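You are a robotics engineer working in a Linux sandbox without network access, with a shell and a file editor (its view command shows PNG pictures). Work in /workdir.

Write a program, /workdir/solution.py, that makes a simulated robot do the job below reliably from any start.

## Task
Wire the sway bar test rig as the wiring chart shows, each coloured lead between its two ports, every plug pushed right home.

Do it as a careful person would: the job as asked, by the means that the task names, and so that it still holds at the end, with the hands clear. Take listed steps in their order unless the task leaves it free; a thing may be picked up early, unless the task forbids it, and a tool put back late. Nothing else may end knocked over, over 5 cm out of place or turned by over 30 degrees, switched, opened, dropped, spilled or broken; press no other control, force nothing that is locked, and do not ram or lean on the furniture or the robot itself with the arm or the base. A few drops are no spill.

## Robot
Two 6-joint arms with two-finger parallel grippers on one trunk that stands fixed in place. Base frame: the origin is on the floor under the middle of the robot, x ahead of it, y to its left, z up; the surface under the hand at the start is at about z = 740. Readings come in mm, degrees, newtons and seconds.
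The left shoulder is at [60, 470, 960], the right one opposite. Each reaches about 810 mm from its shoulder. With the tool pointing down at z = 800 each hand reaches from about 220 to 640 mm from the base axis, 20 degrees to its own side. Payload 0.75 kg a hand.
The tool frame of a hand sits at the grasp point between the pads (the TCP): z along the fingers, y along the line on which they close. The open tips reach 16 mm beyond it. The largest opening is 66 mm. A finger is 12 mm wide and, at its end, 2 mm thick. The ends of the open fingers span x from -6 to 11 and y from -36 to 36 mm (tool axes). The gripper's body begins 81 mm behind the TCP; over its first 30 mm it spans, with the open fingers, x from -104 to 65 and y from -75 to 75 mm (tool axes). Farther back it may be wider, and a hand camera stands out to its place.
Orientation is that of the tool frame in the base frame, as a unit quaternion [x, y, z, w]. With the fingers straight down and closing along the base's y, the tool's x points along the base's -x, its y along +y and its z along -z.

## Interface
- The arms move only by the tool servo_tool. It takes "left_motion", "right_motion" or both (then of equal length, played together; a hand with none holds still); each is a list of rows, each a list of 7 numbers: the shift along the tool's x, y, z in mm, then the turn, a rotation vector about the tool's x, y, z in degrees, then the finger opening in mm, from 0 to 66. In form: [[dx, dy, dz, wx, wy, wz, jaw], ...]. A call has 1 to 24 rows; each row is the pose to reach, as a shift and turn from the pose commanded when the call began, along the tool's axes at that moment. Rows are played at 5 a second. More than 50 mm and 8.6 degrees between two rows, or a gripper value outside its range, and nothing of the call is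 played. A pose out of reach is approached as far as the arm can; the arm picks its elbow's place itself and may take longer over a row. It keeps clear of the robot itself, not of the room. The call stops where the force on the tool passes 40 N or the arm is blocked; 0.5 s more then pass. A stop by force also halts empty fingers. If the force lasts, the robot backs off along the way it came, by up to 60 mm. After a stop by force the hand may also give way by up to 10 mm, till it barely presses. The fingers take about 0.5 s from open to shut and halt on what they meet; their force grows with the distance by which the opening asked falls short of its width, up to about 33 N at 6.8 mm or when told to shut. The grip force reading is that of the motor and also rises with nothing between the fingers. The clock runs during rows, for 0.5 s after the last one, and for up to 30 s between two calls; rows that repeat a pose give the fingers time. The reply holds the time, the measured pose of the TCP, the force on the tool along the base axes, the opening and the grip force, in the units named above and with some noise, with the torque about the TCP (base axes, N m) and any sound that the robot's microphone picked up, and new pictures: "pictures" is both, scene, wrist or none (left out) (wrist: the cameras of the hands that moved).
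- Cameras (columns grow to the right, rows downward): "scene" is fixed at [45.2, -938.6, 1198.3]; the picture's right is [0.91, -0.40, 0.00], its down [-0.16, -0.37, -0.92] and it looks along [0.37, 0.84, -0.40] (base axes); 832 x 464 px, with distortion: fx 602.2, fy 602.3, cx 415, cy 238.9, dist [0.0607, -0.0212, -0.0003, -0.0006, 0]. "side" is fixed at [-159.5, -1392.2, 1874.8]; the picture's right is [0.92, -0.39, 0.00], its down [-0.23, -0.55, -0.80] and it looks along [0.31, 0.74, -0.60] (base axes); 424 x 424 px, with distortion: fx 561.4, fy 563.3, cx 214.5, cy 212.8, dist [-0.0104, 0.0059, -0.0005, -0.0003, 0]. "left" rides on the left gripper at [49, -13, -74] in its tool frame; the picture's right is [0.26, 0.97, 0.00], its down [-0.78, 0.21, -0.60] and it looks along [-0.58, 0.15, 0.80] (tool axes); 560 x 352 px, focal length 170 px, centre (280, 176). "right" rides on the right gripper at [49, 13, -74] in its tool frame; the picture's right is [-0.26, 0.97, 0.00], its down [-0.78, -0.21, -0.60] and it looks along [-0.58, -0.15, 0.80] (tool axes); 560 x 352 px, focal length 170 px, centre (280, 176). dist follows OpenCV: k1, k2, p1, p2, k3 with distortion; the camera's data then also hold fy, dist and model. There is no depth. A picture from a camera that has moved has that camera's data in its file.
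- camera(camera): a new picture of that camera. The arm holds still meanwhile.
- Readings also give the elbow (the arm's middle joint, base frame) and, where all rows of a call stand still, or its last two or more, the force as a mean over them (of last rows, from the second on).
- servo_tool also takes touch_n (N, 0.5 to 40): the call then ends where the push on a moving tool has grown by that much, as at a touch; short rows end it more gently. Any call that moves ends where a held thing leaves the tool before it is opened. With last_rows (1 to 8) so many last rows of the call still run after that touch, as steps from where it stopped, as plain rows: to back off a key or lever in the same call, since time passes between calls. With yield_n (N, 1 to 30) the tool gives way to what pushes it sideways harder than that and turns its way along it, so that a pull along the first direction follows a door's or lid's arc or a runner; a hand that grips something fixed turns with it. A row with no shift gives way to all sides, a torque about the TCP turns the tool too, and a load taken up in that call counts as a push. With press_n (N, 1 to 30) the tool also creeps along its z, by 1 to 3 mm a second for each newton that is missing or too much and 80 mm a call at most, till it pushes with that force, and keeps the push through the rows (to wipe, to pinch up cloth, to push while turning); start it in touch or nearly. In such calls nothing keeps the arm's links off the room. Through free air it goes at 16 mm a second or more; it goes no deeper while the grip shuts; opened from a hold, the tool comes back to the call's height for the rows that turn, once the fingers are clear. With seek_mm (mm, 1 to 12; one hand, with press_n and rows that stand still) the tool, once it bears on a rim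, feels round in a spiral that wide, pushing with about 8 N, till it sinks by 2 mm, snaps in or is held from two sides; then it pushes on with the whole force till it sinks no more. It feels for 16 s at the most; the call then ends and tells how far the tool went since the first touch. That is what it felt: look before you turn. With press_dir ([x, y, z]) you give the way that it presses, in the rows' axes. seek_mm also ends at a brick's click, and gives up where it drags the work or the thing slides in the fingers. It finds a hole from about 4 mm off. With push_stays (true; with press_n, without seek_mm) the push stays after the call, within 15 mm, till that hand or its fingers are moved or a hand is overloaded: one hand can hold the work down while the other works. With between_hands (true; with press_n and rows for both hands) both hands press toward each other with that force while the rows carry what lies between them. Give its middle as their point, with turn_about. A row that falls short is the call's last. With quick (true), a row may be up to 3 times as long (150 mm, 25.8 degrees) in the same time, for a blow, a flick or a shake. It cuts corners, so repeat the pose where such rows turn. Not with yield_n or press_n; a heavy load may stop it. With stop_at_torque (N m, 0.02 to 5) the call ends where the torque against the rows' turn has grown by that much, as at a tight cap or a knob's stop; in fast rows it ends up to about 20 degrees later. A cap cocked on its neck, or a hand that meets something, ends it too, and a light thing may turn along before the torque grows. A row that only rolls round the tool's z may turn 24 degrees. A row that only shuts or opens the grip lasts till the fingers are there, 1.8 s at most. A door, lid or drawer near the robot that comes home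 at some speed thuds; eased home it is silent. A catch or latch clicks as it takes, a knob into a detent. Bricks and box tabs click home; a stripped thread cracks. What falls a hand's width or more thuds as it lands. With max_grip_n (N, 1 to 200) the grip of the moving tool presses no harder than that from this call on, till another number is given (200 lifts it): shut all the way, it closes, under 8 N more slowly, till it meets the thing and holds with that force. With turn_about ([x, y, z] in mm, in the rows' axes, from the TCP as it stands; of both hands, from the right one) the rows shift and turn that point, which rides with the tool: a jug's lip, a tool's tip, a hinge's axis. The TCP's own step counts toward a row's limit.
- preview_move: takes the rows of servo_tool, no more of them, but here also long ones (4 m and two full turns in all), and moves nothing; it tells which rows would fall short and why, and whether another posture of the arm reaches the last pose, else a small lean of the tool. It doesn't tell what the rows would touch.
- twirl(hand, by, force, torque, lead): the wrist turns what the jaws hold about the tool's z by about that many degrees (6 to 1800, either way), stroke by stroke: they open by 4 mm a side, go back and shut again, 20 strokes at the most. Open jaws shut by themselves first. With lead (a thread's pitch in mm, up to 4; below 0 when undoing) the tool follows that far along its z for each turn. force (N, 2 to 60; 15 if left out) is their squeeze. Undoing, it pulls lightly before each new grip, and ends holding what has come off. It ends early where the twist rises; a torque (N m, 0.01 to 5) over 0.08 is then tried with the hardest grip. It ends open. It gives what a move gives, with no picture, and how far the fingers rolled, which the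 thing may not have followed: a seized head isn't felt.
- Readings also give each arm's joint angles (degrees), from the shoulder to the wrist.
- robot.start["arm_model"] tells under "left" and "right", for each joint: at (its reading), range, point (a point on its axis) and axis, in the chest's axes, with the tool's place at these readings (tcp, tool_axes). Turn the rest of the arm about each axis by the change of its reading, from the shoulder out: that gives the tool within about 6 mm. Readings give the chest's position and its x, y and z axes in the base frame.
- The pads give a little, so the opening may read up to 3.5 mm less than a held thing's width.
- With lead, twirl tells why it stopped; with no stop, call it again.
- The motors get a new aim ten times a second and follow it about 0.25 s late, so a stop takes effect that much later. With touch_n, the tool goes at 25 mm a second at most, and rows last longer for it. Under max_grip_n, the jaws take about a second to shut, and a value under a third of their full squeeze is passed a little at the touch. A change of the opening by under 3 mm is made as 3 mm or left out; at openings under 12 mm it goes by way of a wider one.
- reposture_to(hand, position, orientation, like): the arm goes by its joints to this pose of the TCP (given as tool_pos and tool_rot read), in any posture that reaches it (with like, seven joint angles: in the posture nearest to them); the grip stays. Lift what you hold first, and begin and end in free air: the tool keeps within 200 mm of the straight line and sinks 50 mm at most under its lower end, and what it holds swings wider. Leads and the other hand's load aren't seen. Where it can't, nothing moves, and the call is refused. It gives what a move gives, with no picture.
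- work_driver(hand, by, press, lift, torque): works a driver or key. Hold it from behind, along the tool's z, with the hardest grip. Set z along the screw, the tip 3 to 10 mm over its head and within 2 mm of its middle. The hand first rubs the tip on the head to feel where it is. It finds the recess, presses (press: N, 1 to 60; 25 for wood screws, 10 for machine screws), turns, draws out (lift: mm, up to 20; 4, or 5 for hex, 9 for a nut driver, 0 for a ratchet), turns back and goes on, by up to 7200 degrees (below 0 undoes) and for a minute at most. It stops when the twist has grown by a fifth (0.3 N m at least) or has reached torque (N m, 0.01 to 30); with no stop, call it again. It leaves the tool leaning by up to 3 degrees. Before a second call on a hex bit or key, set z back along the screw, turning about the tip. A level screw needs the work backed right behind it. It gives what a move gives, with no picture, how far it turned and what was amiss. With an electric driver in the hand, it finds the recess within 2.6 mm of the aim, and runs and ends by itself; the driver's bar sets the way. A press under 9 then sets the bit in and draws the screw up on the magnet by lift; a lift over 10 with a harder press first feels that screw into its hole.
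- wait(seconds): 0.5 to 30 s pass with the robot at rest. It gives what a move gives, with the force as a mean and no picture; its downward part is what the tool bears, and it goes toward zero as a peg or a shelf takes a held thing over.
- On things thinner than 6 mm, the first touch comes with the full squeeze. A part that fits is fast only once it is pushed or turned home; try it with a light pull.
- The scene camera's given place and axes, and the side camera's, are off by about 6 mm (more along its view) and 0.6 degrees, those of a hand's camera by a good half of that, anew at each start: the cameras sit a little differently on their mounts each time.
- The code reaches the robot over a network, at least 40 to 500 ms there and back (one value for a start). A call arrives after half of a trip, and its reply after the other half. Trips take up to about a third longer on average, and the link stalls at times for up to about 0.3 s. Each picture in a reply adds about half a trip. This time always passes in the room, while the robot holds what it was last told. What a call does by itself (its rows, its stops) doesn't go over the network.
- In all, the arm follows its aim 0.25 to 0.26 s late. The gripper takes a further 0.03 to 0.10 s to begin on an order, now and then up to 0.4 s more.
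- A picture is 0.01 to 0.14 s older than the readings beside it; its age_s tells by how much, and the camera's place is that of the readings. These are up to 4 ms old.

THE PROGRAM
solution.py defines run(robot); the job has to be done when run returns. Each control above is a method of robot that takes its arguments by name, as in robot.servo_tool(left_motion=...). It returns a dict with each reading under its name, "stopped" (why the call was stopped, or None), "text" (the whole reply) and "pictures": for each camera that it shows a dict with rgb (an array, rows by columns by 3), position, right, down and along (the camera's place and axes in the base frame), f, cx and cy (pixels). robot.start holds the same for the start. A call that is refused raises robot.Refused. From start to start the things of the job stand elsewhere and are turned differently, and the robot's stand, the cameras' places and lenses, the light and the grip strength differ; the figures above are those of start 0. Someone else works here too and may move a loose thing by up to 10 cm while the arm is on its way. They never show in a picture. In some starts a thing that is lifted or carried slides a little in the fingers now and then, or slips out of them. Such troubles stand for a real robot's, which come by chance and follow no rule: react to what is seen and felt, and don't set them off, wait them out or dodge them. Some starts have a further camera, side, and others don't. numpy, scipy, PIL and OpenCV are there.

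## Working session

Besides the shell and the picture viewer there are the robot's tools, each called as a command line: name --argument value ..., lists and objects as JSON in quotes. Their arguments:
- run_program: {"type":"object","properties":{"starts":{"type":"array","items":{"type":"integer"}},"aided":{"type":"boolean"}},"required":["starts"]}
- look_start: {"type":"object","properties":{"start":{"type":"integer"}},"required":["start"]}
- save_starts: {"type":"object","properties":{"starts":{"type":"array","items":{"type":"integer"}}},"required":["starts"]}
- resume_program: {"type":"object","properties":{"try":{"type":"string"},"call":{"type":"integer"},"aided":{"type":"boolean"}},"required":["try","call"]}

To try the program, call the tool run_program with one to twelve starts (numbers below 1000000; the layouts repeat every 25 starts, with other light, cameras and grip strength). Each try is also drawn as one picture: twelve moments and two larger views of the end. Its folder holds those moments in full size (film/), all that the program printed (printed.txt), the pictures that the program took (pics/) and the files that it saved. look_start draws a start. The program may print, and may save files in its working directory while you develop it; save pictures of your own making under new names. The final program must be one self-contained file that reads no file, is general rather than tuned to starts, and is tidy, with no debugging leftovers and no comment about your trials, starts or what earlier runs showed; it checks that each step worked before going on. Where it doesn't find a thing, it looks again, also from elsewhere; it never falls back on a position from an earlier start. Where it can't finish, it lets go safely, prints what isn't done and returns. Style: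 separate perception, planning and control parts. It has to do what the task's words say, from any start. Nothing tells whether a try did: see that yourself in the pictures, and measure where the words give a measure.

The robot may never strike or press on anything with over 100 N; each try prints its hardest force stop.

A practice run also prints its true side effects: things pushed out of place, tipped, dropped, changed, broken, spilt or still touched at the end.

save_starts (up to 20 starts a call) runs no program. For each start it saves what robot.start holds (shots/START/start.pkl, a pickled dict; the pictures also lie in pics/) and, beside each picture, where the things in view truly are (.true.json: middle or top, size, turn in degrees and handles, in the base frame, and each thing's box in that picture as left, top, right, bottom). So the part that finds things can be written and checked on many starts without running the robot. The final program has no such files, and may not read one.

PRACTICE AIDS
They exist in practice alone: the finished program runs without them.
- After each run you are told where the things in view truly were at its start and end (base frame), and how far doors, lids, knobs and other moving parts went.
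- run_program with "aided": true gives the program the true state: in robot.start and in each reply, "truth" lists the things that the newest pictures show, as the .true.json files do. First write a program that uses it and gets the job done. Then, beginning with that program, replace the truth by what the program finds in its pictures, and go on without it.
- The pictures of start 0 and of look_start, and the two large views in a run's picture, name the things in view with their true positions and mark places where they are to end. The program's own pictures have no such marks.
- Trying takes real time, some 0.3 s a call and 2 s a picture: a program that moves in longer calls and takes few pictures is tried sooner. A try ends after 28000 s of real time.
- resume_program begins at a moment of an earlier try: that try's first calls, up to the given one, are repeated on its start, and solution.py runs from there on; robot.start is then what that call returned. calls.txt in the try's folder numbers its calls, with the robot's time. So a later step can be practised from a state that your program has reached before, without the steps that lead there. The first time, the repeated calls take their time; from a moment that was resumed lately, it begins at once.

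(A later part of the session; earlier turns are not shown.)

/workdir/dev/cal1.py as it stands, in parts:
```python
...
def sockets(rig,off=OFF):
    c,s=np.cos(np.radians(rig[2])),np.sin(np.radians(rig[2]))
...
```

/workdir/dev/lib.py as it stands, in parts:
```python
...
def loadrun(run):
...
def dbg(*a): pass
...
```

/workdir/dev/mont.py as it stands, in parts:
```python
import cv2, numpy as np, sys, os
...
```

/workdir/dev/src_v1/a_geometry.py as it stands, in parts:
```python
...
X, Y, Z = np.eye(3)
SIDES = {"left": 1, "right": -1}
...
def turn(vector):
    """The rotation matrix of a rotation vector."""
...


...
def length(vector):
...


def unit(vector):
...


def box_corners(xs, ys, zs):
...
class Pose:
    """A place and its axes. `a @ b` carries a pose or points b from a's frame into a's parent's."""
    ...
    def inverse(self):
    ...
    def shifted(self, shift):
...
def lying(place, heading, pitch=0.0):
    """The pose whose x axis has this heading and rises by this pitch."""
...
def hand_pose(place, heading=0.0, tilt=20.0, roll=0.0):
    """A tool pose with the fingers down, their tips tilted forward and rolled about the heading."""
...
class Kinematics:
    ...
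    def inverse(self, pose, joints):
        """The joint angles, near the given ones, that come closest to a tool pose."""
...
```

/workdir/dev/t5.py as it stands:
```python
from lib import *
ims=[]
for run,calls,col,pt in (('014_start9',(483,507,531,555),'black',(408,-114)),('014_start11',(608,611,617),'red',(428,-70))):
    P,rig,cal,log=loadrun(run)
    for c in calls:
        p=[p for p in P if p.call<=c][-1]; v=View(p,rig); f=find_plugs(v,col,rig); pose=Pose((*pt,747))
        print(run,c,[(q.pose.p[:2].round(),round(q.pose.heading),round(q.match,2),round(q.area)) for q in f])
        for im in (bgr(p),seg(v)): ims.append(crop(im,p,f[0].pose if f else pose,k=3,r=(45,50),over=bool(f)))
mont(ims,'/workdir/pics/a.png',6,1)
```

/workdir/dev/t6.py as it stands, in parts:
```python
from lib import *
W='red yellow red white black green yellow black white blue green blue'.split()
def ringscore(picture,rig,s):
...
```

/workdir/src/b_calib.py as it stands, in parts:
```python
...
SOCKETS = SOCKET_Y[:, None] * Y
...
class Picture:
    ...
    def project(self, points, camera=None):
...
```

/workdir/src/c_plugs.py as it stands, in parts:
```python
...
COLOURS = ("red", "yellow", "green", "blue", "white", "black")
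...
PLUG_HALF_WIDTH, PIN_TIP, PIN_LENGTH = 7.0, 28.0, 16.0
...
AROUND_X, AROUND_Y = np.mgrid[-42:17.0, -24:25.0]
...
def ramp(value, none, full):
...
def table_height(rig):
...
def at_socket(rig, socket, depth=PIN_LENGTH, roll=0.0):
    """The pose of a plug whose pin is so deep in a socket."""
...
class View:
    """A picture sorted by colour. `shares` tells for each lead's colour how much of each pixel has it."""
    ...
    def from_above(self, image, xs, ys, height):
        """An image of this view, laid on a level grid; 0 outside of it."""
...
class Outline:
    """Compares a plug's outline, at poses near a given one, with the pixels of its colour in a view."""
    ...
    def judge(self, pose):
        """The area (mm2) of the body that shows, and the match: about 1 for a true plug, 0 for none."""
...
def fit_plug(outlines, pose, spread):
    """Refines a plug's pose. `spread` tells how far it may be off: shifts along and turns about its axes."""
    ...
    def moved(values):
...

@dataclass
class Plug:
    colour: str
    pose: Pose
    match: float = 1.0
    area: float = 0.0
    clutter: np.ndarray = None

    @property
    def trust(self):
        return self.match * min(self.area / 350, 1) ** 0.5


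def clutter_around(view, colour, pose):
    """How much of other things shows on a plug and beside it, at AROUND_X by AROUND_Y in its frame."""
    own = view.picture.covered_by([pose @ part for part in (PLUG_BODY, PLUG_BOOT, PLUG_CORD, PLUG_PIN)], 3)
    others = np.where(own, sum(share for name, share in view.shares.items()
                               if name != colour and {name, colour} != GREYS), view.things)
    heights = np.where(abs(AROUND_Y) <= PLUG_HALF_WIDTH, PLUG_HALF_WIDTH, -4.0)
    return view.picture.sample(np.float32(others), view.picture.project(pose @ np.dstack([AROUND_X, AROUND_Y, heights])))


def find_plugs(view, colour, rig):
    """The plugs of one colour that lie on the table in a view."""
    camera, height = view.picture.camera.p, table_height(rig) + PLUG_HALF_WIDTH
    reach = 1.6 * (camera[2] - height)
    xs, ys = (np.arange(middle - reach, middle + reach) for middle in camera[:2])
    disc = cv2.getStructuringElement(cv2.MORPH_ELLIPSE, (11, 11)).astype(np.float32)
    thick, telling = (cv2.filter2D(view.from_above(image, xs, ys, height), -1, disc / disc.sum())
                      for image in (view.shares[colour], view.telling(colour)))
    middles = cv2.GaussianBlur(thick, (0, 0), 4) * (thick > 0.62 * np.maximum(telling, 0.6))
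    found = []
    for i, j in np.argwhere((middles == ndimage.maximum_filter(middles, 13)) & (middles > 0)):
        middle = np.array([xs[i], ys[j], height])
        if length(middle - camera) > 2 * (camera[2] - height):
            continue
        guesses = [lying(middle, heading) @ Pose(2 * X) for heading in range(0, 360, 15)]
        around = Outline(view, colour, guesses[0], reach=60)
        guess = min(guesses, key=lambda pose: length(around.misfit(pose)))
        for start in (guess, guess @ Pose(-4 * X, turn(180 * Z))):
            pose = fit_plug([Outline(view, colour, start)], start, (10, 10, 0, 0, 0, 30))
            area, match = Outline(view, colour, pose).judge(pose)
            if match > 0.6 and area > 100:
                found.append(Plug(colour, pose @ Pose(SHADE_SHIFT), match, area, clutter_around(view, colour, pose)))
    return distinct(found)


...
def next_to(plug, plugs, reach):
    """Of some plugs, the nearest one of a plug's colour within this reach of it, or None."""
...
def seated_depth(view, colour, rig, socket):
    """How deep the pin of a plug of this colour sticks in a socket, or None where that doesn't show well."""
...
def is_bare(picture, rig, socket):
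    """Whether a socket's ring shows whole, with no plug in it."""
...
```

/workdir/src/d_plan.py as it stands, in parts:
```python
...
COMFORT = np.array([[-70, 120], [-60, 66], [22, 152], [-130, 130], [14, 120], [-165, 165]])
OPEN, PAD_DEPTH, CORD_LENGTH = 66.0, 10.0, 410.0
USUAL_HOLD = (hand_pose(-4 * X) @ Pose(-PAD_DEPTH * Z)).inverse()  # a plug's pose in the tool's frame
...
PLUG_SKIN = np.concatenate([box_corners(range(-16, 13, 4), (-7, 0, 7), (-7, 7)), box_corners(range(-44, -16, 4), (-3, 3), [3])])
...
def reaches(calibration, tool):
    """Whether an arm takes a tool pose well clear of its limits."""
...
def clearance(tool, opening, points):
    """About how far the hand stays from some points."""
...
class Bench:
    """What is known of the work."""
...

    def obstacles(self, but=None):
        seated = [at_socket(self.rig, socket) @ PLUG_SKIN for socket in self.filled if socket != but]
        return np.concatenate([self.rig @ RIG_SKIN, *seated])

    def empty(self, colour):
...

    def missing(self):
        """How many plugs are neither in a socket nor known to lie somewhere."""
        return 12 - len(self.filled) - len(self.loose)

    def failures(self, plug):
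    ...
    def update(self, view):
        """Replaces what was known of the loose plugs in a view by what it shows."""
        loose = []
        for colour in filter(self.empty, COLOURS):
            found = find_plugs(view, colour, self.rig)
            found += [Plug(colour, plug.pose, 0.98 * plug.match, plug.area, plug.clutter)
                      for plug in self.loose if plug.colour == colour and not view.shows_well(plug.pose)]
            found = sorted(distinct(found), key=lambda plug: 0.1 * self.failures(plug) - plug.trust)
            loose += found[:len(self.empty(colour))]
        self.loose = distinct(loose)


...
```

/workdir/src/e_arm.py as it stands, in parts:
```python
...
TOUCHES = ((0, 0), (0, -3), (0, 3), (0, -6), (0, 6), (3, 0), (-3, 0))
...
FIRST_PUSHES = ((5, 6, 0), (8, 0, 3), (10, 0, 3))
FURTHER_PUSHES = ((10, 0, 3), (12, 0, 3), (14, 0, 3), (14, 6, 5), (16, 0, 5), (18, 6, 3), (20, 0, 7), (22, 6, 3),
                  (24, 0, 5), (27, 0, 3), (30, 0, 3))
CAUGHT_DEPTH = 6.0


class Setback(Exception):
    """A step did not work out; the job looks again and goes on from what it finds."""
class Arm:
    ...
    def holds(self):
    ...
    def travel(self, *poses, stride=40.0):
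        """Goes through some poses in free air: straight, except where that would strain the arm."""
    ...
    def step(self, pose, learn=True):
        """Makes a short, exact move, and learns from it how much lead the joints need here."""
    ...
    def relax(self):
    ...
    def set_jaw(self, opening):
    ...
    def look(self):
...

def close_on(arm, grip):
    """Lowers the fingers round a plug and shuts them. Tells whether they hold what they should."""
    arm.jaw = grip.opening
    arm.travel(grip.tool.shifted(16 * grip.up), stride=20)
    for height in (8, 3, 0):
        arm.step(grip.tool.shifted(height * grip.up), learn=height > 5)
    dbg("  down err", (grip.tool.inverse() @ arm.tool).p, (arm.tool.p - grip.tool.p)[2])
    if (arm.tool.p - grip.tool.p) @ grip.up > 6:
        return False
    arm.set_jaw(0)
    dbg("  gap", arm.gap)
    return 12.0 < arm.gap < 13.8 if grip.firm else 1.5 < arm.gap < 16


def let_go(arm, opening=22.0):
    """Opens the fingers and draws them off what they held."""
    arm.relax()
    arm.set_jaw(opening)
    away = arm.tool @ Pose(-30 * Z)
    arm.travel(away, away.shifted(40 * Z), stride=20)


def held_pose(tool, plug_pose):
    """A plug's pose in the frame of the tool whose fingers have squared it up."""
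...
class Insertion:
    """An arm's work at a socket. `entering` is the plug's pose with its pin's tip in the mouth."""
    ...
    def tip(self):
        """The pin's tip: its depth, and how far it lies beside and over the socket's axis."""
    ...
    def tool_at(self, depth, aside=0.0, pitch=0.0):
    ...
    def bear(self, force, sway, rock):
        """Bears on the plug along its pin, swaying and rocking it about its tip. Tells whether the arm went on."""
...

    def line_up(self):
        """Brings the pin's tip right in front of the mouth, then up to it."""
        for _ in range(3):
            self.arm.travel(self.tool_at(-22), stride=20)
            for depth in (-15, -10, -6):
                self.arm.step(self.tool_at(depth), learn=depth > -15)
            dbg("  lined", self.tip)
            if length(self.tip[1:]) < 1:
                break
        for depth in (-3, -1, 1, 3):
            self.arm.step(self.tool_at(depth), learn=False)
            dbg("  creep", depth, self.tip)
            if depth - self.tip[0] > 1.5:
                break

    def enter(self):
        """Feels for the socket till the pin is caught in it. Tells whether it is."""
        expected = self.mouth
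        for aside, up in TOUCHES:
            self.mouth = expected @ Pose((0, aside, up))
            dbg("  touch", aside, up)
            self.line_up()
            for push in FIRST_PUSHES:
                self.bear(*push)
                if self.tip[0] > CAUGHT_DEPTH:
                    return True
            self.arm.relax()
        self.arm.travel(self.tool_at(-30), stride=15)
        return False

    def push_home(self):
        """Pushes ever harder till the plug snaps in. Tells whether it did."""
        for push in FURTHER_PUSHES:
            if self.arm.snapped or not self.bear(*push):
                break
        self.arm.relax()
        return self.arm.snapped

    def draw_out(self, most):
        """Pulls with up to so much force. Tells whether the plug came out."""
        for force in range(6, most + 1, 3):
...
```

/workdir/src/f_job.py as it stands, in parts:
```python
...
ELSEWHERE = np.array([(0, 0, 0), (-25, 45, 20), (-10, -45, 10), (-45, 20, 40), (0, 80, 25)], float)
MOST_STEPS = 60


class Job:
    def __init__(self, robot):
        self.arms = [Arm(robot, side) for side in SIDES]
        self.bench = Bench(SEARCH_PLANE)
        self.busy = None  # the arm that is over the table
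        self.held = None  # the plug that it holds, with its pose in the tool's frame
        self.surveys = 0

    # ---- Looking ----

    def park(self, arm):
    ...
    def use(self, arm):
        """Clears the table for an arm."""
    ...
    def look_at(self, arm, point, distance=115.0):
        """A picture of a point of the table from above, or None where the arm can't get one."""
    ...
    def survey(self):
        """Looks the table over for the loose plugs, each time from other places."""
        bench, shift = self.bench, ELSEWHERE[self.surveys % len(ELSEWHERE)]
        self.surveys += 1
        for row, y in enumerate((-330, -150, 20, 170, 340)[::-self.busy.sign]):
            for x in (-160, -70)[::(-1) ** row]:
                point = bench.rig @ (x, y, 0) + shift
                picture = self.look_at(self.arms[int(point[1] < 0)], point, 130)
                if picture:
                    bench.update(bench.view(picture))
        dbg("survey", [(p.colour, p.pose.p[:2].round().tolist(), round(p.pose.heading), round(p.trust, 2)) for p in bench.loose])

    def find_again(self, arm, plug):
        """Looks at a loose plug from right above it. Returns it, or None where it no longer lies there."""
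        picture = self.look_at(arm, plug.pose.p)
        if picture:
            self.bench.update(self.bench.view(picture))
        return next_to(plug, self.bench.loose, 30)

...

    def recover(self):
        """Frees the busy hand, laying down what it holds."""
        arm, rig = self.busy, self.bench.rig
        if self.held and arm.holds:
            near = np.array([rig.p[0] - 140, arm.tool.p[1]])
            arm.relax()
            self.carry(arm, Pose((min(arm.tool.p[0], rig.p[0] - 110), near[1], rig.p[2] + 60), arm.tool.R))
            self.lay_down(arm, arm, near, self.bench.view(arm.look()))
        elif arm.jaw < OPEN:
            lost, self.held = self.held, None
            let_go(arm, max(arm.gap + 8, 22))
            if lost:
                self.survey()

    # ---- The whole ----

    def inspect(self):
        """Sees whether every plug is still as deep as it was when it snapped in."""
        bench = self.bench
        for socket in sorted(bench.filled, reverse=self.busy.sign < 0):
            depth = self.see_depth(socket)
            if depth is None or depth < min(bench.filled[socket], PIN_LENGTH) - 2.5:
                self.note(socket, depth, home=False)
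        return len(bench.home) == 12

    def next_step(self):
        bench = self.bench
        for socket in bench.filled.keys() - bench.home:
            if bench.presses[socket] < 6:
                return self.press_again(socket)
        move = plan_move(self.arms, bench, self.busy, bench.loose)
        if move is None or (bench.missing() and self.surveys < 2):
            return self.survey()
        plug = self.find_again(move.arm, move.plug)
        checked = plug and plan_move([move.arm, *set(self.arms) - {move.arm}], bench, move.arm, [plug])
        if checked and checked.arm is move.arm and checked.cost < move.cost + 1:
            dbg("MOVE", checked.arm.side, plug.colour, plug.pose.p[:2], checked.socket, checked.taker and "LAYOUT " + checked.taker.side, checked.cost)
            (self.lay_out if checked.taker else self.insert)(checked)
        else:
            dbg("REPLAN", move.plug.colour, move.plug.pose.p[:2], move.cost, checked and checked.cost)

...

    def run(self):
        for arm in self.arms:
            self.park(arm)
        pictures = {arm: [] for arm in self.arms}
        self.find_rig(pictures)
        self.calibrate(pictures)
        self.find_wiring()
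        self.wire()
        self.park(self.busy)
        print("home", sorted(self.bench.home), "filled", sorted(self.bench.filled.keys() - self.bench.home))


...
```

```bash
cd /workdir/dev && cat > t7.py <<'E'
from lib import *
P,rig,cal,log=loadrun('014_start9'); p=[p for p in P if p.call<=483][-1]; v=View(p,rig); colour='black'
h=table_height(rig)+7; xs=np.arange(370,430.); ys=np.arange(-140,-90.)
disc = cv2.getStructuringElement(cv2.MORPH_ELLIPSE, (11, 11)).astype(np.float32)
thick, telling = (cv2.filter2D(v.from_above(image, xs, ys, h), -1, disc / disc.sum()) for image in (v.shares[colour], v.telling(colour)))
i,j=np.unravel_index(thick.argmax(),thick.shape); print(xs[i],ys[j],thick[i,j],telling[i,j])
for st in (lying((402,-114,h),12),lying((395,-116,h),0)):
    pose=fit_plug([Outline(v,colour,st)],st,(10,10,0,0,0,30)); print(pose.p,pose.heading,Outline(v,colour,pose).judge(pose))
c=np.rint(p.project(pose.p)).astype(int)
print((v.shares['black'][c[1]-8:c[1]+14:2,c[0]-12:c[0]+12:2]*9).astype(int)); print((v.telling('black')[c[1]-8:c[1]+14:2,c[0]-12:c[0]+12:2]*9).astype(int))
E
python3 t7.py
```

```text
388.0 -117.0 0.7743684 0.9099221
[ 401.68 -115.62  746.61] 10.133131481578713 (np.float64(190.51563866379308), np.float32(0.79683995))
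[ 396.83 -115.91  746.61] 10.990320417571649 (np.float64(289.08980854861073), np.float32(0.6673388))
[[0 2 9 9 5 2 3 9 2 0 0 0]
 [0 0 0 6 6 6 5 9 3 0 0 0]
 [0 0 0 0 8 9 8 8 8 0 0 0]
 [0 0 0 0 0 5 9 9 9 4 0 0]
 [0 0 0 0 0 0 2 9 9 7 0 0]
 [0 0 0 0 0 0 0 0 9 9 4 0]
 [0 0 0 0 0 0 0 0 0 8 8 0]
 [0 0 0 0 0 0 0 0 0 0 6 1]
 [0 0 0 0 0 0 0 0 0 0 0 4]
 [0 0 0 0 0 0 0 0 0 0 0 0]
 [0 0 0 0 0 0 0 0 0 0 0 0]]
[[9 9 9 9 8 4 5 9 9 9 9 9]
 [0 0 0 9 8 8 7 9 9 9 9 9]
 [0 0 0 0 8 9 9 9 9 9 9 9]
 [0 0 0 0 0 5 9 9 9 9 9 9]
 [0 0 0 0 0 0 2 9 9 9 9 9]
 [0 0 0 0 0 0 0 0 9 9 9 9]
 [0 0 0 0 0 0 0 0 0 8 9 9]
 [9 0 0 0 0 0 0 0 0 0 6 9]
 [9 9 2 0 0 0 0 0 0 0 0 4]
 [9 9 9 0 0 0 0 0 0 0 0 0]
 [9 9 9 9 0 0 0 0 0 0 0 0]]
```

```bash
cd /workdir && cat > dev/ed.py <<'E'
class Ed:
    def __init__(s,name): s.p='/workdir/src/'+name; s.s=open(s.p).read()
    def sub(s,a,b):
        assert s.s.count(a)==1,(s.s.count(a),a); s.s=s.s.replace(a,b)
    def between(s,a,b,new):
        i=s.s.index(a); j=s.s.index(b,i) if b else len(s.s); s.s=s.s[:i]+new+s.s[j:]
    def save(s): open(s.p,'w').write(s.s)
E
cd dev && python3 - <<'E'
from ed import Ed
e=Ed('c_plugs.py')
e.sub("        guesses = [lying(middle, heading) @ Pose(2 * X) for heading in range(0, 360, 15)]\n",
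"        guesses = [lying(middle, heading) @ Pose(on * X) for heading in range(0, 360, 15) for on in (2, -7, 11)]\n")
e.save()

e=Ed('d_plan.py')
e.between('@dataclass\nclass Grip',None,'''@dataclass
class Grip:
    """A firm grip has the plug's body, pin forward; any other only serves to lay the plug out better."""

    tool: Pose
    opening: float
    cost: float = 0.0
    firm: bool = True
    crowded: bool = False                           # something lies beside the plug, between the fingers
    up: np.ndarray = field(default_factory=Z.copy)  # the way from which the fingers come


def grip_pose(plug_pose, rig, tilt, along=-4.0, lift=0.0, swing=0.0, roll=0.0):
    """The tool pose for a place along a plug, with the fingers' ends at least `lift` over the table."""
    tool = plug_pose @ hand_pose(along * X, swing, tilt, roll) @ Pose(-PAD_DEPTH * Z)
    lowest = (tool @ box_corners((-3, 8), (-8, 8), [16]))[:, 2].min()
    return tool.shifted(max(0, table_height(rig) + lift - lowest) * Z)


def grip_places(plug, failures):
    """Places along a plug for the fingers, the best first, as (cost, along, opening, crowded).

    After a failure the fingers try another place, and after more they take the boot or the cord.
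    """
    places = []
    for along, opening in [*itertools.product((-4, -7, -1, -10, 2, 5), (26, 20)), (-22, 20), (-22, 15), (-33, 15)]:
        level = abs(AROUND_X - along) <= 8
        on_top = plug.clutter[level & (abs(AROUND_Y) <= 5)].mean()
        beside = plug.clutter[level & (abs(AROUND_Y) > 8) & (abs(AROUND_Y) <= opening / 2 + 3)].mean()
        cost = 6 * on_top + 4 * beside + 0.03 * abs(along + 4) + 0.1 * (opening < 26)
        places.append((cost + (failures if along > BODY_END else 1.5), along, opening, beside > 0.08))
    places.sort()
    return [place for place in places if failures % 2 == 0 or abs(place[1] - places[0][1]) > 5]


def plan_grip(arm, plug, bench):
    """The best grip on a loose plug, or None. Where a cord lies beside it, the fingers stay over that cord."""
    obstacles, places = bench.obstacles(), grip_places(plug, bench.failures(plug))
    obstacles = obstacles[length(obstacles - plug.pose.p) < 200]
    for swing, roll in itertools.product((0, 180), (0, 18, -18)):
        tilts = [tilt for tilt in (20, 10, 30, 0, 40, -10)
                 if reaches(arm.calibration, grip_pose(plug.pose, bench.rig, tilt, -4, 10, swing, roll))]
        for (cost, along, opening, crowded), tilt in itertools.product(places, tilts):
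            on_body = along > BODY_END
            tool = grip_pose(plug.pose, bench.rig, tilt, along, 4.0 * (crowded and on_body), swing, roll)
            up = turn(roll * tool.R[:, 0] * -1) @ Z if roll else Z
            if min(clearance(tool.shifted(height * up), opening, obstacles) for height in (0, 15, 30)) > 1.5:
                return Grip(tool, opening, cost, on_body and not (swing or roll) and 0 <= tilt <= 30, crowded, up)
    return None


def plan_roll(arm, socket, held, rig):
    """The least roll about its pin with which an arm brings a held plug home in a socket, or None."""
    for roll in -arm.sign * np.array([0, 8, 16, 22, 28]):
        if reaches(arm.calibration, at_socket(rig, socket, PIN_LENGTH + 8, roll) @ held.inverse()):
            return roll
    return None


def burial(pose, socket, rig):
    """How far, from 0 to 1, a plug on the table lies under a socket's plug and the raised part of its cord."""
    x, y, _ = rig.inverse() @ pose.p - SOCKETS[socket]
    return np.exp(-(y / 36) ** 4) * ramp(x, -135, -70)


def hindrance(plug, socket, bench):
    """How much a plug in a socket would get in the way of the loose ones, or drag its twin along.

    A lead and the rig form a loop. A plug that lies in it and must go to a socket outside would hook its cord.
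    """
    seated = at_socket(bench.rig, socket).p
    others = [other for other in bench.loose if other is not plug]
    twins = [other.pose.p for other in others if other.colour == plug.colour]
    cost = sum(length(twin - seated) for twin in twins) / 250
    cost += 4 * sum(burial(other.pose, socket, bench.rig) for other in others)
    twins += [at_socket(bench.rig, other).p for other in bench.filled if bench.wiring[other] == plug.colour]
    ends = [end[1] for end in (seated, *twins)]
    for colour in set(COLOURS) - {plug.colour}:
        inside = sum(min(ends) - 20 < other.pose.p[1] < max(ends) + 20 for other in others if other.colour == colour)
        room = sum(min(ends) < at_socket(bench.rig, empty).p[1] < max(ends) for empty in bench.empty(colour))
        cost += 1.0 * inside + 3 * max(0, inside - room)
    return cost


@dataclass
class Move:
    """An arm takes a plug to a socket; with no socket, it lays the plug out on the table for a taker."""

    cost: float
    arm: object
    plug: Plug
    socket: int = None
    taker: object = None


def plan_move(arms, bench, busy):
    """The move that is the surest and hinders the later ones least, or None."""
    moves, clearings = [], []
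    rolls = {(arm, socket): plan_roll(arm, socket, USUAL_HOLD, bench.rig)
             for arm in arms for socket in range(12) if socket not in bench.filled}
    for (arm, other), plug in itertools.product((arms, arms[::-1]), bench.loose):
        grip = plan_grip(arm, plug, bench)
        if grip is None:
            continue
        cost = grip.cost + 0.2 * (arm is not busy) + 0.5 * bench.failures(plug) + 2 * (1 - plug.trust)
        clearings.append(Move(cost + 3 * (not grip.firm), arm, plug, taker=arm))
        for socket in bench.empty(plug.colour):
            total, roll = cost + hindrance(plug, socket, bench), rolls[arm, socket]
            if not grip.firm:
                moves.append(Move(total + 2, arm, plug, taker=arm))
            elif roll is not None:
                moves.append(Move(total + abs(roll) / 40, arm, plug, socket))
            elif rolls[other, socket] is not None:
                moves.append(Move(total + 2.5, arm, plug, taker=other))
    best = min(moves, key=lambda move: move.cost, default=None)
    if best is None or best.socket is None:
        return best
    first = [move for move in clearings if move.plug is not best.plug and bench.failures(move.plug) < 3
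             and burial(move.plug.pose, best.socket, bench.rig) > 0.4]
    return min(first, key=lambda move: move.cost, default=best)


def plan_spot(arm, taker, held, bench, view, near):
    """Where an arm lays a held plug on bare table so that `taker` can grip it: the tool's pose, or None.

    Where its twin sticks in the rig, the plug points away from that, since its cord would turn it so anyway.
    """
    rig, obstacles = bench.rig, bench.obstacles()
    twins = [rig @ (SOCKETS[socket] - 220 * X) for socket in bench.filled if bench.wiring[socket] == held.colour]
    xs, ys = rig.p[0] + np.arange(-230, -50.0, 2), near[1] + np.arange(-130, 131.0, 2)
    busy = 1 - view.from_above(~view.hidden * (1 - view.things), xs, ys, table_height(rig) + 2)
    busy = 8 * cv2.GaussianBlur(busy, (0, 0), 6) + 12 * cv2.GaussianBlur(busy, (0, 0), 13)
    spots = []
    for i, j in itertools.product(range(0, len(xs), 5), range(0, len(ys), 5)):
        place = np.array([xs[i], ys[j], table_height(rig) + PLUG_HALF_WIDTH])
        cost = busy[i, j] + length(place[:2] - near) / 200 + 3 * ramp(xs[i] - rig.p[0], -135, -60)
        cost += sum(ramp(length(plug.pose.p - place), 70, 30) for plug in bench.loose)
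        easy = sum(np.clip((place[1] - twin[1]) / 3, -45, 45) for twin in twins)
        spots += [(cost + abs(heading - easy) / 60, *place, heading) for heading in (0, 25, -25, 45, -45, 80, -80)]
    for _, *place, heading in sorted(spots)[:2000]:
        pose = lying(place, heading)
        if all(any(reaches(taker.calibration, grip_pose(pose.shifted(aside * Y), rig, tilt)) for tilt in (20, 10, 0))
               for aside in (-25, 25)):
            for roll in (0, 10, 20):
                tool = (pose @ Pose((1 + roll / 5) * Z, turn(-arm.sign * roll * X))) @ held.pose.inverse()
                if reaches(arm.calibration, tool) and clearance(tool, 30, obstacles) > 8:
                    return tool
    return None


def plan_carry(start, held, goal, bench, height):
    """The tool's way with a plug: back out from under what lies on its front, up, and along behind the sockets."""
    rig, plug, path = bench.rig, start @ held, [start]
    if plug.p[2] < rig.p[2] - 15:
        low = start.shifted(5 * Z)
        buried = any(burial(plug, socket, rig) > 0.2 for socket in bench.filled)
        out = buried * max(0, (rig.inverse() @ plug @ (PIN_TIP * X))[0] + 50) * X
        ways = [low.shifted(-way) for way in (25 * unit(plug.R[:, 0] * [1, 1, 0]) + out, out)]
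        path = [low] + [way for way in ways if clearance(way, 14, bench.obstacles()) > 3 and way.p[0] <= low.p[0]][:1]
    start, level, back = path[-1], table_height(rig) + height, rig.p[0] - 82
    path += [start.shifted(max(0, level - 15 - start.p[2]) * Z)]
    return path + [Pose((min(pose.p[0], back), pose.p[1], level), pose.R) for pose in (start, goal)] + [goal]


''')
e.sub('''            up = turn(roll * tool.R[:, 0] * -1) @ Z if roll else Z
''','''            up = (plug.pose @ hand_pose(0 * X, swing, 0, roll)).R @ -Z
''')
e.sub("OPEN, PAD_DEPTH, CORD_LENGTH = 66.0, 10.0, 410.0","OPEN, PAD_DEPTH, BODY_END = 66.0, 10.0, -16.0")
e.sub("0.1 * self.failures(plug) - plug.trust","0.05 * self.failures(plug) - plug.trust")
e.sub('''        seated = [at_socket(self.rig, socket) @ PLUG_SKIN for socket in self.filled if socket != but]''','''        seated = [at_socket(self.rig, socket) @ PLUG_SKIN for socket in self.filled]''')
e.sub("def obstacles(self, but=None):","def obstacles(self):")
e.save()

e=Ed('e_arm.py')
e.between('FURTHER_PUSHES =','CAUGHT_DEPTH','''FURTHER_PUSHES = ((10, 0, 3), (12, 0, 3), (14, 0, 3), (14, 6, 5), (16, 0, 5), (18, 6, 3), (20, 0, 5), (22, 0, 3),
                  (24, 0, 2))
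''')
e.sub('CAUGHT_DEPTH = 6.0\n','''CAUGHT_DEPTH, MOST_DEPTH = 6.0, 22.0  # beyond the second, the fingers are sliding along the plug
''')
e.between('def close_on(','def let_go(','''def close_on(arm, grip):
    """Lowers the fingers round a plug and shuts them."""
    arm.jaw = grip.opening
    arm.travel(grip.tool.shifted(16 * grip.up), stride=20)
    for height in (8, 3, 0):
        arm.step(grip.tool.shifted(height * grip.up), learn=height > 5)
    dbg("  down err", (grip.tool.inverse() @ arm.tool).p, (arm.tool.p - grip.tool.p)[2])
    if (arm.tool.p - grip.tool.p) @ grip.up > 6:
        raise Setback("the fingers came down on something")
    arm.set_jaw(0)
    dbg("  gap", arm.gap)


''')
e.between('    def line_up(self):',None,'''    def line_up(self):
        """Brings the pin's tip right in front of the mouth, then up to it."""
        for _ in range(3):
            self.arm.travel(self.tool_at(-19), stride=15)
            for depth in (-14, -10, -6):
                self.arm.step(self.tool_at(depth), learn=depth > -14)
            dbg("  lined", self.tip)
            if length(self.tip[1:]) < 1:
                break
        for depth in (-3, -1, 1, 3):
            self.arm.step(self.tool_at(depth), learn=False)
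            dbg("  creep", depth, self.tip)
            if depth - self.tip[0] > 1.5:
                break

    def enter(self):
        """Feels for the socket till the pin is caught in it. Tells whether it is."""
        expected = self.mouth
        for aside, up in TOUCHES:
            self.mouth, first = expected @ Pose((0, aside, up)), None
            dbg("  touch", aside, up)
            self.line_up()
            for push in FIRST_PUSHES:
                self.bear(*push)
                if self.arm.snapped or self.tip[0] > CAUGHT_DEPTH:
                    return True
                if first is not None and self.tip[0] < min(first + 0.7, 3):
                    break
                first = self.tip[0]
            self.arm.relax()
        self.arm.travel(self.tool_at(-30), stride=15)
        return False

    def push_home(self, most=24):
        """Pushes ever harder till the plug snaps in, and once more to bed it. Tells whether it snapped."""
        for force, sway, rock in FURTHER_PUSHES:
            if self.arm.snapped:
                self.bear(force, 0, 2)
                break
            if force > most or self.tip[0] > MOST_DEPTH or not self.bear(force, sway, rock):
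                break
        self.arm.relax()
        return self.arm.snapped

    def draw_out(self, most):
        """Pulls with up to so much force. Tells whether the plug came out."""
        start = self.tip[0]
        for force in range(6, most + 1, 3):
            if not self.bear(-force, 0, 3 * (force > 6)) or self.tip[0] < start - 9:
                break
        self.arm.relax()
        if self.tip[0] > start - 9:
            return False
        self.arm.travel(self.arm.tool.shifted(-max(0, self.tip[0] + 25) * self.mouth.R[:, 0]), stride=10)
        return True


''')
e.save()

e=Ed('f_job.py')
e.between('    def find_again(','    def recover(','''    def look_again(self, arm, point):
        """Looks at the loose plugs round a point from right above it, since they may have moved."""
        picture = self.look_at(arm, point)
        if picture:
            self.bench.update(self.bench.view(picture))

    def look_at_socket(self, socket):
        """Whether a socket shows with a plug in it, and how deep that is, if it shows well."""
        bench = self.bench
        point = at_socket(bench.rig, socket).p - 15 * X
        arm = max(self.arms, key=lambda arm: arm.sign * point[1] + 60 * (arm is self.busy))
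        for shift in ELSEWHERE:
            picture = self.look_at(arm, point + shift)
            if picture:
                bench.update(bench.view(picture))
                depth = seated_depth(View(picture, bench.rig), bench.wiring[socket], bench.rig, socket)
                return not is_bare(picture, bench.rig, socket), depth
        raise Setback("a socket is out of sight")

    # ---- Handling ----

    def pick(self, arm, plug):
        """Takes a loose plug up, after a last look from close by. Tells whether it is held firmly."""
        bench = self.bench
        grip, retry = plan_grip(arm, plug, bench), bench.failures(plug) > 0
        bench.failed.append(plug)
        self.use(arm)
        arm.jaw = 30
        arm.travel(arm.tool.shifted(max(0, 850 - arm.tool.p[2]) * Z), *(grip.tool.shifted(up * grip.up) for up in (80, 38)))
        view = bench.view(arm.look())
        seen = next_to(plug, find_plugs(view, plug.colour, bench.rig), 12)
        if seen is None and not retry:
            raise Setback(f"the {plug.colour} plug does not show from close by")
        bench.failed.pop()
        seen, grip = seen or plug, plan_grip(arm, seen or plug, bench) or grip
        bench.failed.append(plug)
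        dbg("  plug", seen.pose.p, seen.pose.heading, "moved", (plug.pose.inverse() @ seen.pose).p[:2], seen.trust,
            "grip", (seen.pose.inverse() @ grip.tool @ (PAD_DEPTH * Z))[::2], grip.opening, grip.cost, "" if grip.firm else "LOOSE")
        close_on(arm, grip)
        by_faces, by_edges = 12 < arm.gap < 13.8, 17.5 < arm.gap < 19.2 and not grip.crowded
        if not (by_faces or by_edges or (arm.holds and (retry or not grip.firm))):
            raise Setback(f"the {plug.colour} plug was not gripped well")
        bench.failed.pop()
        bench.loose = [other for other in bench.loose if other is not plug]
        self.held = Plug(plug.colour, held_pose(arm.tool, seen.pose.shifted(2 * by_edges * Z)))
        return grip.firm and (by_faces or by_edges)

    def carry(self, arm, tool, height=CARRY_HEIGHT):
        arm.travel(*plan_carry(arm.tool, self.held.pose, tool, self.bench, height), stride=30)
        if not arm.holds:
            raise Setback(f"the {self.held.colour} plug has slipped out of the fingers")

    def lay_down(self, arm, taker, near, view, height=CARRY_HEIGHT):
        """Lays the held plug on a bare spot near a place, and sees where it has come to lie."""
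        tool = plan_spot(arm, taker, self.held, self.bench, view, near)
        if tool is None:
            raise Setback("there is no room to lay a plug down")
        dbg("  spot", (tool @ self.held.pose).p, (tool @ self.held.pose).heading)
        self.carry(arm, tool.shifted(20 * Z), height)
        for lift in (10, 4, 0):
            arm.step(tool.shifted(lift * Z), learn=lift > 5)
        place, self.held = (arm.tool @ self.held.pose).p, None
        let_go(arm, 26)
        self.look_again(arm, place)

    def lay_out(self, move):
        """Lays a plug where it is in nobody's way and its taker can grip it."""
        arm, bench = move.arm, self.bench
        near = np.array([bench.rig.p[0] - 150, move.plug.pose.p[1] if move.taker is arm else 0])
        view = bench.view(self.look_at(arm, near, 130) or arm.look())
        if self.pick(arm, move.plug):
            self.lay_down(arm, move.taker, near, view)
        elif move.taker is arm:
            self.lay_down(arm, arm, near, view, DRAG_HEIGHT)
        else:
            raise Setback("the plug is not held firmly")

    def insert(self, move):
        """Takes a plug to its socket. It comes down in front of that, so that it gets no cord before its face."""
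        arm, socket, rig = move.arm, move.socket, self.bench.rig
        firm = self.pick(arm, move.plug)
        roll = plan_roll(arm, socket, self.held.pose, rig)
        if roll is None or not firm:
            raise Setback("the plug is not held so that it can go in")
        work = Insertion(arm, at_socket(rig, socket, 0, roll), self.held.pose)
        self.carry(arm, work.tool_at(-19).shifted(24 * Z))
        if not work.enter():
            raise Setback("the pin did not find the socket")
        if not work.push_home() and work.draw_out(most=6):
            raise Setback("the pin was not in the socket")
        self.leave(arm, socket, arm.snapped)

    def leave(self, arm, socket, home):
        """Lets go of a plug in a socket, and sees whether it sticks there."""
        bench, self.held = self.bench, None
        bench.fill(socket, home)
        let_go(arm, arm.gap + 9)
        there, bench.filled[socket] = self.look_at_socket(socket)
        if not there:
            bench.clear(socket)
            raise Setback("the plug did not stay in its socket")

    def press_again(self, socket, was_home=False):
        """Grips a plug anew that sticks in its socket, and pushes it home; one that won't go is drawn out."""
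        bench = self.bench
        bench.presses[socket] += 1
        dbg("PRESS", socket, bench.filled[socket], was_home)
        rolls = {arm: plan_roll(arm, socket, USUAL_HOLD, bench.rig) for arm in self.arms}
        arm = min((arm for arm in self.arms if rolls[arm] is not None), key=lambda arm: abs(rolls[arm]))
        pose = at_socket(bench.rig, socket, np.clip(bench.filled[socket] or 11, 8, 14), rolls[arm])
        grip = Grip(pose @ Pose(-2 * X) @ USUAL_HOLD.inverse(), 27, up=pose.R[:, 2])
        self.use(arm)
        arm.jaw = grip.opening
        arm.travel(arm.tool.shifted(max(0, 850 - arm.tool.p[2]) * Z), grip.tool.shifted(65 * grip.up))
        close_on(arm, grip)
        if not arm.holds:
            bench.clear(socket)
            raise Setback("there is no plug in the socket")
        held = held_pose(arm.tool, pose)
        work = Insertion(arm, at_socket(bench.rig, socket, 0, rolls[arm]), held)
        home = work.push_home(most=16 if was_home else 24) or was_home
        if not home and bench.presses[socket] % 2 == 0 and work.draw_out(most=21):
            self.held = Plug(bench.wiring[socket], held)
            bench.clear(socket)
            raise Setback("the plug would not go home")
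        self.leave(arm, socket, home)

''')
e.between('    def recover(','    def run(self)','''    def recover(self):
        """Frees the busy hand, laying down what it holds."""
        arm, rig = self.busy, self.bench.rig
        if self.held and arm.holds:
            arm.relax()
            tool, near = arm.tool, np.array([rig.p[0] - 150, arm.tool.p[1]])
            self.carry(arm, Pose((min(tool.p[0], rig.p[0] - 120), near[1], table_height(rig) + CARRY_HEIGHT), tool.R))
            self.lay_down(arm, arm, near, self.bench.view(arm.look()))
        elif arm.jaw < OPEN:
            self.held = None
            let_go(arm, max(arm.gap + 8, 22))

    # ---- The whole ----

    def inspect(self):
        """Tells whether all plugs are still in their sockets; presses those that seem to have come out a little."""
        bench = self.bench
        for socket in sorted(bench.filled, reverse=self.busy.sign < 0):
            (there, depth), before = self.look_at_socket(socket), bench.filled[socket]
            if not there:
                bench.clear(socket)
            elif depth and before and depth < min(before, PIN_LENGTH - 1.5) - 3 and bench.presses[socket] < MOST_PRESSES:
                bench.filled[socket] = depth
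                self.press_again(socket, was_home=True)
        return len(bench.home) == 12

    def choose_move(self):
        """The best move, chosen anew after a look at its plug; None where there is none."""
        bench, looked = self.bench, []
        for _ in range(4):
            move = plan_move(self.arms, bench, self.busy)
            if move is None or any(length(move.plug.pose.p - place) < 30 for place in looked[-1:]):
                break
            looked.append(move.plug.pose.p)
            self.look_again(move.arm, move.plug.pose.p)
        return plan_move(self.arms, bench, self.busy)

    def next_step(self):
        bench = self.bench
        for socket in bench.filled.keys() - bench.home:
            if bench.presses[socket] < MOST_PRESSES:
                return self.press_again(socket)
        if bench.missing() > self.missed:
            self.survey()
        move = self.choose_move()
        if move is None:
            self.idle += 1
            return self.survey()
        self.idle = 0
        dbg("MOVE", move.arm.side, move.plug.colour, move.plug.pose.p[:2], move.socket, move.taker and "LAYOUT " + move.taker.side, move.cost)
        (self.lay_out if move.taker else self.insert)(move)

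    def wire(self):
        for _ in range(MOST_STEPS):
            try:
                if self.idle > len(ELSEWHERE) or (len(self.bench.home) == 12 and self.inspect()):
                    return
                self.next_step()
            except Setback as setback:
                dbg("SETBACK", setback)
                try:
                    self.recover()
                except Setback as setback:
                    dbg("SETBACK2", setback)
                    self.held = None
                    let_go(self.busy)

''')
e.sub("MOST_STEPS = 60\n","CARRY_HEIGHT, DRAG_HEIGHT = 70.0, 38.0  # of the tool over the table\nMOST_STEPS, MOST_PRESSES = 50, 6\n")
e.sub("        self.surveys = 0\n","        self.surveys = 0\n        self.missed = 0   # how many plugs the last survey did not find\n        self.idle = 0     # how many surveys in a row have shown nothing to do\n")
e.sub('''        dbg("survey",''','''        self.missed = bench.missing()
        dbg("survey",''')
e.save()
e=Ed('d_plan.py')
e.sub('''    def missing(self):''','''    def fill(self, socket, home):
        self.filled[socket] = None
        self.home = self.home | {socket} if home else self.home - {socket}

    def clear(self, socket):
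        del self.filled[socket]
        self.home.discard(socket)

    def missing(self):''')
e.save()
E
cd .. && ./build.sh && cd dev && cat > t4.py <<'E'
from lib import *
import time
class A: pass
for run in sys.argv[1:] or ['014_start%d'%i for i in (0,2,4,7,9,11)]:
    P,rig,cal,log=loadrun(run); arms=[]
    for s in SIDES:
        a=A(); a.side=s; a.sign=SIDES[s]; a.calibration=cal[s]; arms.append(a)
    b=Bench(rig,'red yellow red white black green yellow black white blue green blue'.split())
    for p in P[21:31]: b.update(b.view(p))
    print(run,len(b.loose)); busy=arms[0]; out=[]; t=time.time()
    for k in range(20):
        m=plan_move(arms,b,busy) if b.loose else None
        if not m: break
        busy=m.arm; b.loose=[p for p in b.loose if p is not m.plug]
        out.append('%s %s%s>%s %.1f'%(m.arm.side[0],m.plug.colour,m.plug.pose.p[:2].round().astype(int).tolist(),m.socket,m.cost))
        if m.taker:
            near=np.array([rig.p[0]-150,m.plug.pose.p[1] if m.taker is m.arm else 0]); p=min(P[21:31],key=lambda p:length(p.tool.p[:2]-near))
            tool=plan_spot(m.arm,m.taker,Plug(m.plug.colour,USUAL_HOLD),b,b.view(p),near); q=tool@USUAL_HOLD; out.append('spot %s %d'%(q.p[:2].round(),q.heading))
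            b.loose.append(Plug(m.plug.colour,lying(q.p,q.heading),1,400,0*AROUND_X))
        else: b.filled[m.socket]=16
    print(' | '.join(out).replace(', ',','),round(time.time()-t))
E
python3 t5.py; python3 t4.py
```

```text
014_start9 483 [(array([ 401., -116.]), 10, np.float32(0.75), 230)]
014_start9 507 [(array([ 399., -116.]), 11, np.float32(0.67), 246)]
014_start9 531 [(array([ 399., -116.]), 11, np.float32(0.64), 250)]
014_start9 555 [(array([ 399., -116.]), 11, np.float32(0.63), 263)]
014_start11 608 [(array([430., -99.]), -103, np.float32(0.89), 520)]
014_start11 611 [(array([ 432., -102.]), -110, np.float32(0.94), 694)]
014_start11 617 [(array([ 432., -102.]), -109, np.float32(0.94), 688)]
014_start0 12
l yellow[456,197]>1 0.6 | r black[461,-165]>7 0.8 | r green[500,-329]>10 0.7 | r blue[517,-431]>11 0.7 | l red[438,42]>0 1.1 | l red[415,93]>2 0.1 | l white[406,-27]>3 0.9 | r white[428,-76]>8 1.7 | r black[490,-116]>4 0.6 | r green[481,-276]>5 0.3 | r blue[543,-481]>9 0.4 | l yellow[450,252]>None 2.8 | spot [322.  90.] 25 | r yellow[322,90]>6 0.2 4
014_start2 12
l red[450,64]>2 0.8 | r green[518,-323]>10 0.8 | r blue[477,-412]>11 0.7 | r black[433,-167]>7 0.8 | l white[418,8]>3 1.1 | l yellow[465,172]>1 1.9 | l red[447,117]>0 1.7 | r green[507,-268]>None 0.4 | spot [ 382. -228.] 45 | r blue[476,-468]>9 0.3 | r white[430,-25]>8 2.2 | r black[465,-123]>4 0.6 | r green[382,-228]>5 0.0 | l yellow[438,221]>None 3.5 | spot [ 402. -110.] -44 | r yellow[402,-110]>6 0.2 3
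014_start4 12
r black[451,-188]>7 0.9 | r blue[445,-394]>11 0.9 | r green[428,-333]>10 0.7 | l red[410,66]>2 1.1 | l yellow[415,177]>1 1.0 | l red[425,109]>0 0.2 | l white[423,-9]>3 1.1 | r white[404,-59]>8 1.9 | r black[475,-138]>4 0.5 | r green[434,-277]>5 0.2 | r blue[441,-450]>9 0.3 | l yellow[411,232]>None 2.8 | spot [369. -10.] -45 | r yellow[369,-10]>6 0.2 3
014_start7 12
l red[495,71]>2 0.4 | r blue[466,-397]>11 1.0 | r green[505,-330]>10 0.7 | r black[449,-167]>7 1.5 | r white[464,-99]>3 1.5 | l yellow[503,225]>None 0.4 | spot [351. 335.] 0 | l red[497,127]>0 0.1 | l yellow[351,335]>1 0.5 | r black[438,-224]>None 0.7 | spot [ 361. -254.] -25 | r white[445,-46]>8 2.2 | r black[361,-254]>4 0.2 | r green[486,-277]>5 0.3 | r blue[482,-451]>9 0.3 | l yellow[499,280]>None 2.8 | spot [371.   0.] -45 | r yellow[371,0]>6 0.2 2
014_start9 12
r blue[453,-415]>11 0.9 | r green[446,-336]>10 0.8 | l red[502,80]>2 1.2 | l yellow[459,186]>1 1.8 | r black[496,-156]>None 0.5 | spot [ 375. -116.] 0 | r black[494,-211]>7 0.9 | l red[478,30]>0 5.0 | l white[502,-30]>3 1.0 | r white[485,-84]>8 1.7 | r black[375,-116]>4 0.2 | r green[420,-286]>5 0.3 | r blue[456,-471]>9 0.3 | l yellow[423,167]>None 2.9 | spot [ 395. -110.] -44 | r yellow[395,-110]>6 0.2 2
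014_start11 12
r blue[509,-404]>11 0.8 | r green[441,-338]>10 0.8 | r black[417,-190]>7 1.2 | l yellow[432,75]>1 3.2 | l red[506,79]>2 1.4 | l red[509,24]>0 4.1 | l white[422,17]>3 1.1 | r white[409,-38]>8 1.5 | r black[450,-145]>4 0.5 | r green[442,-283]>5 0.2 | r blue[533,-455]>9 0.3 | l yellow[433,131]>None 2.9 | spot [404. -80.] -45 | r yellow[404,-80]>6 0.2 3
```

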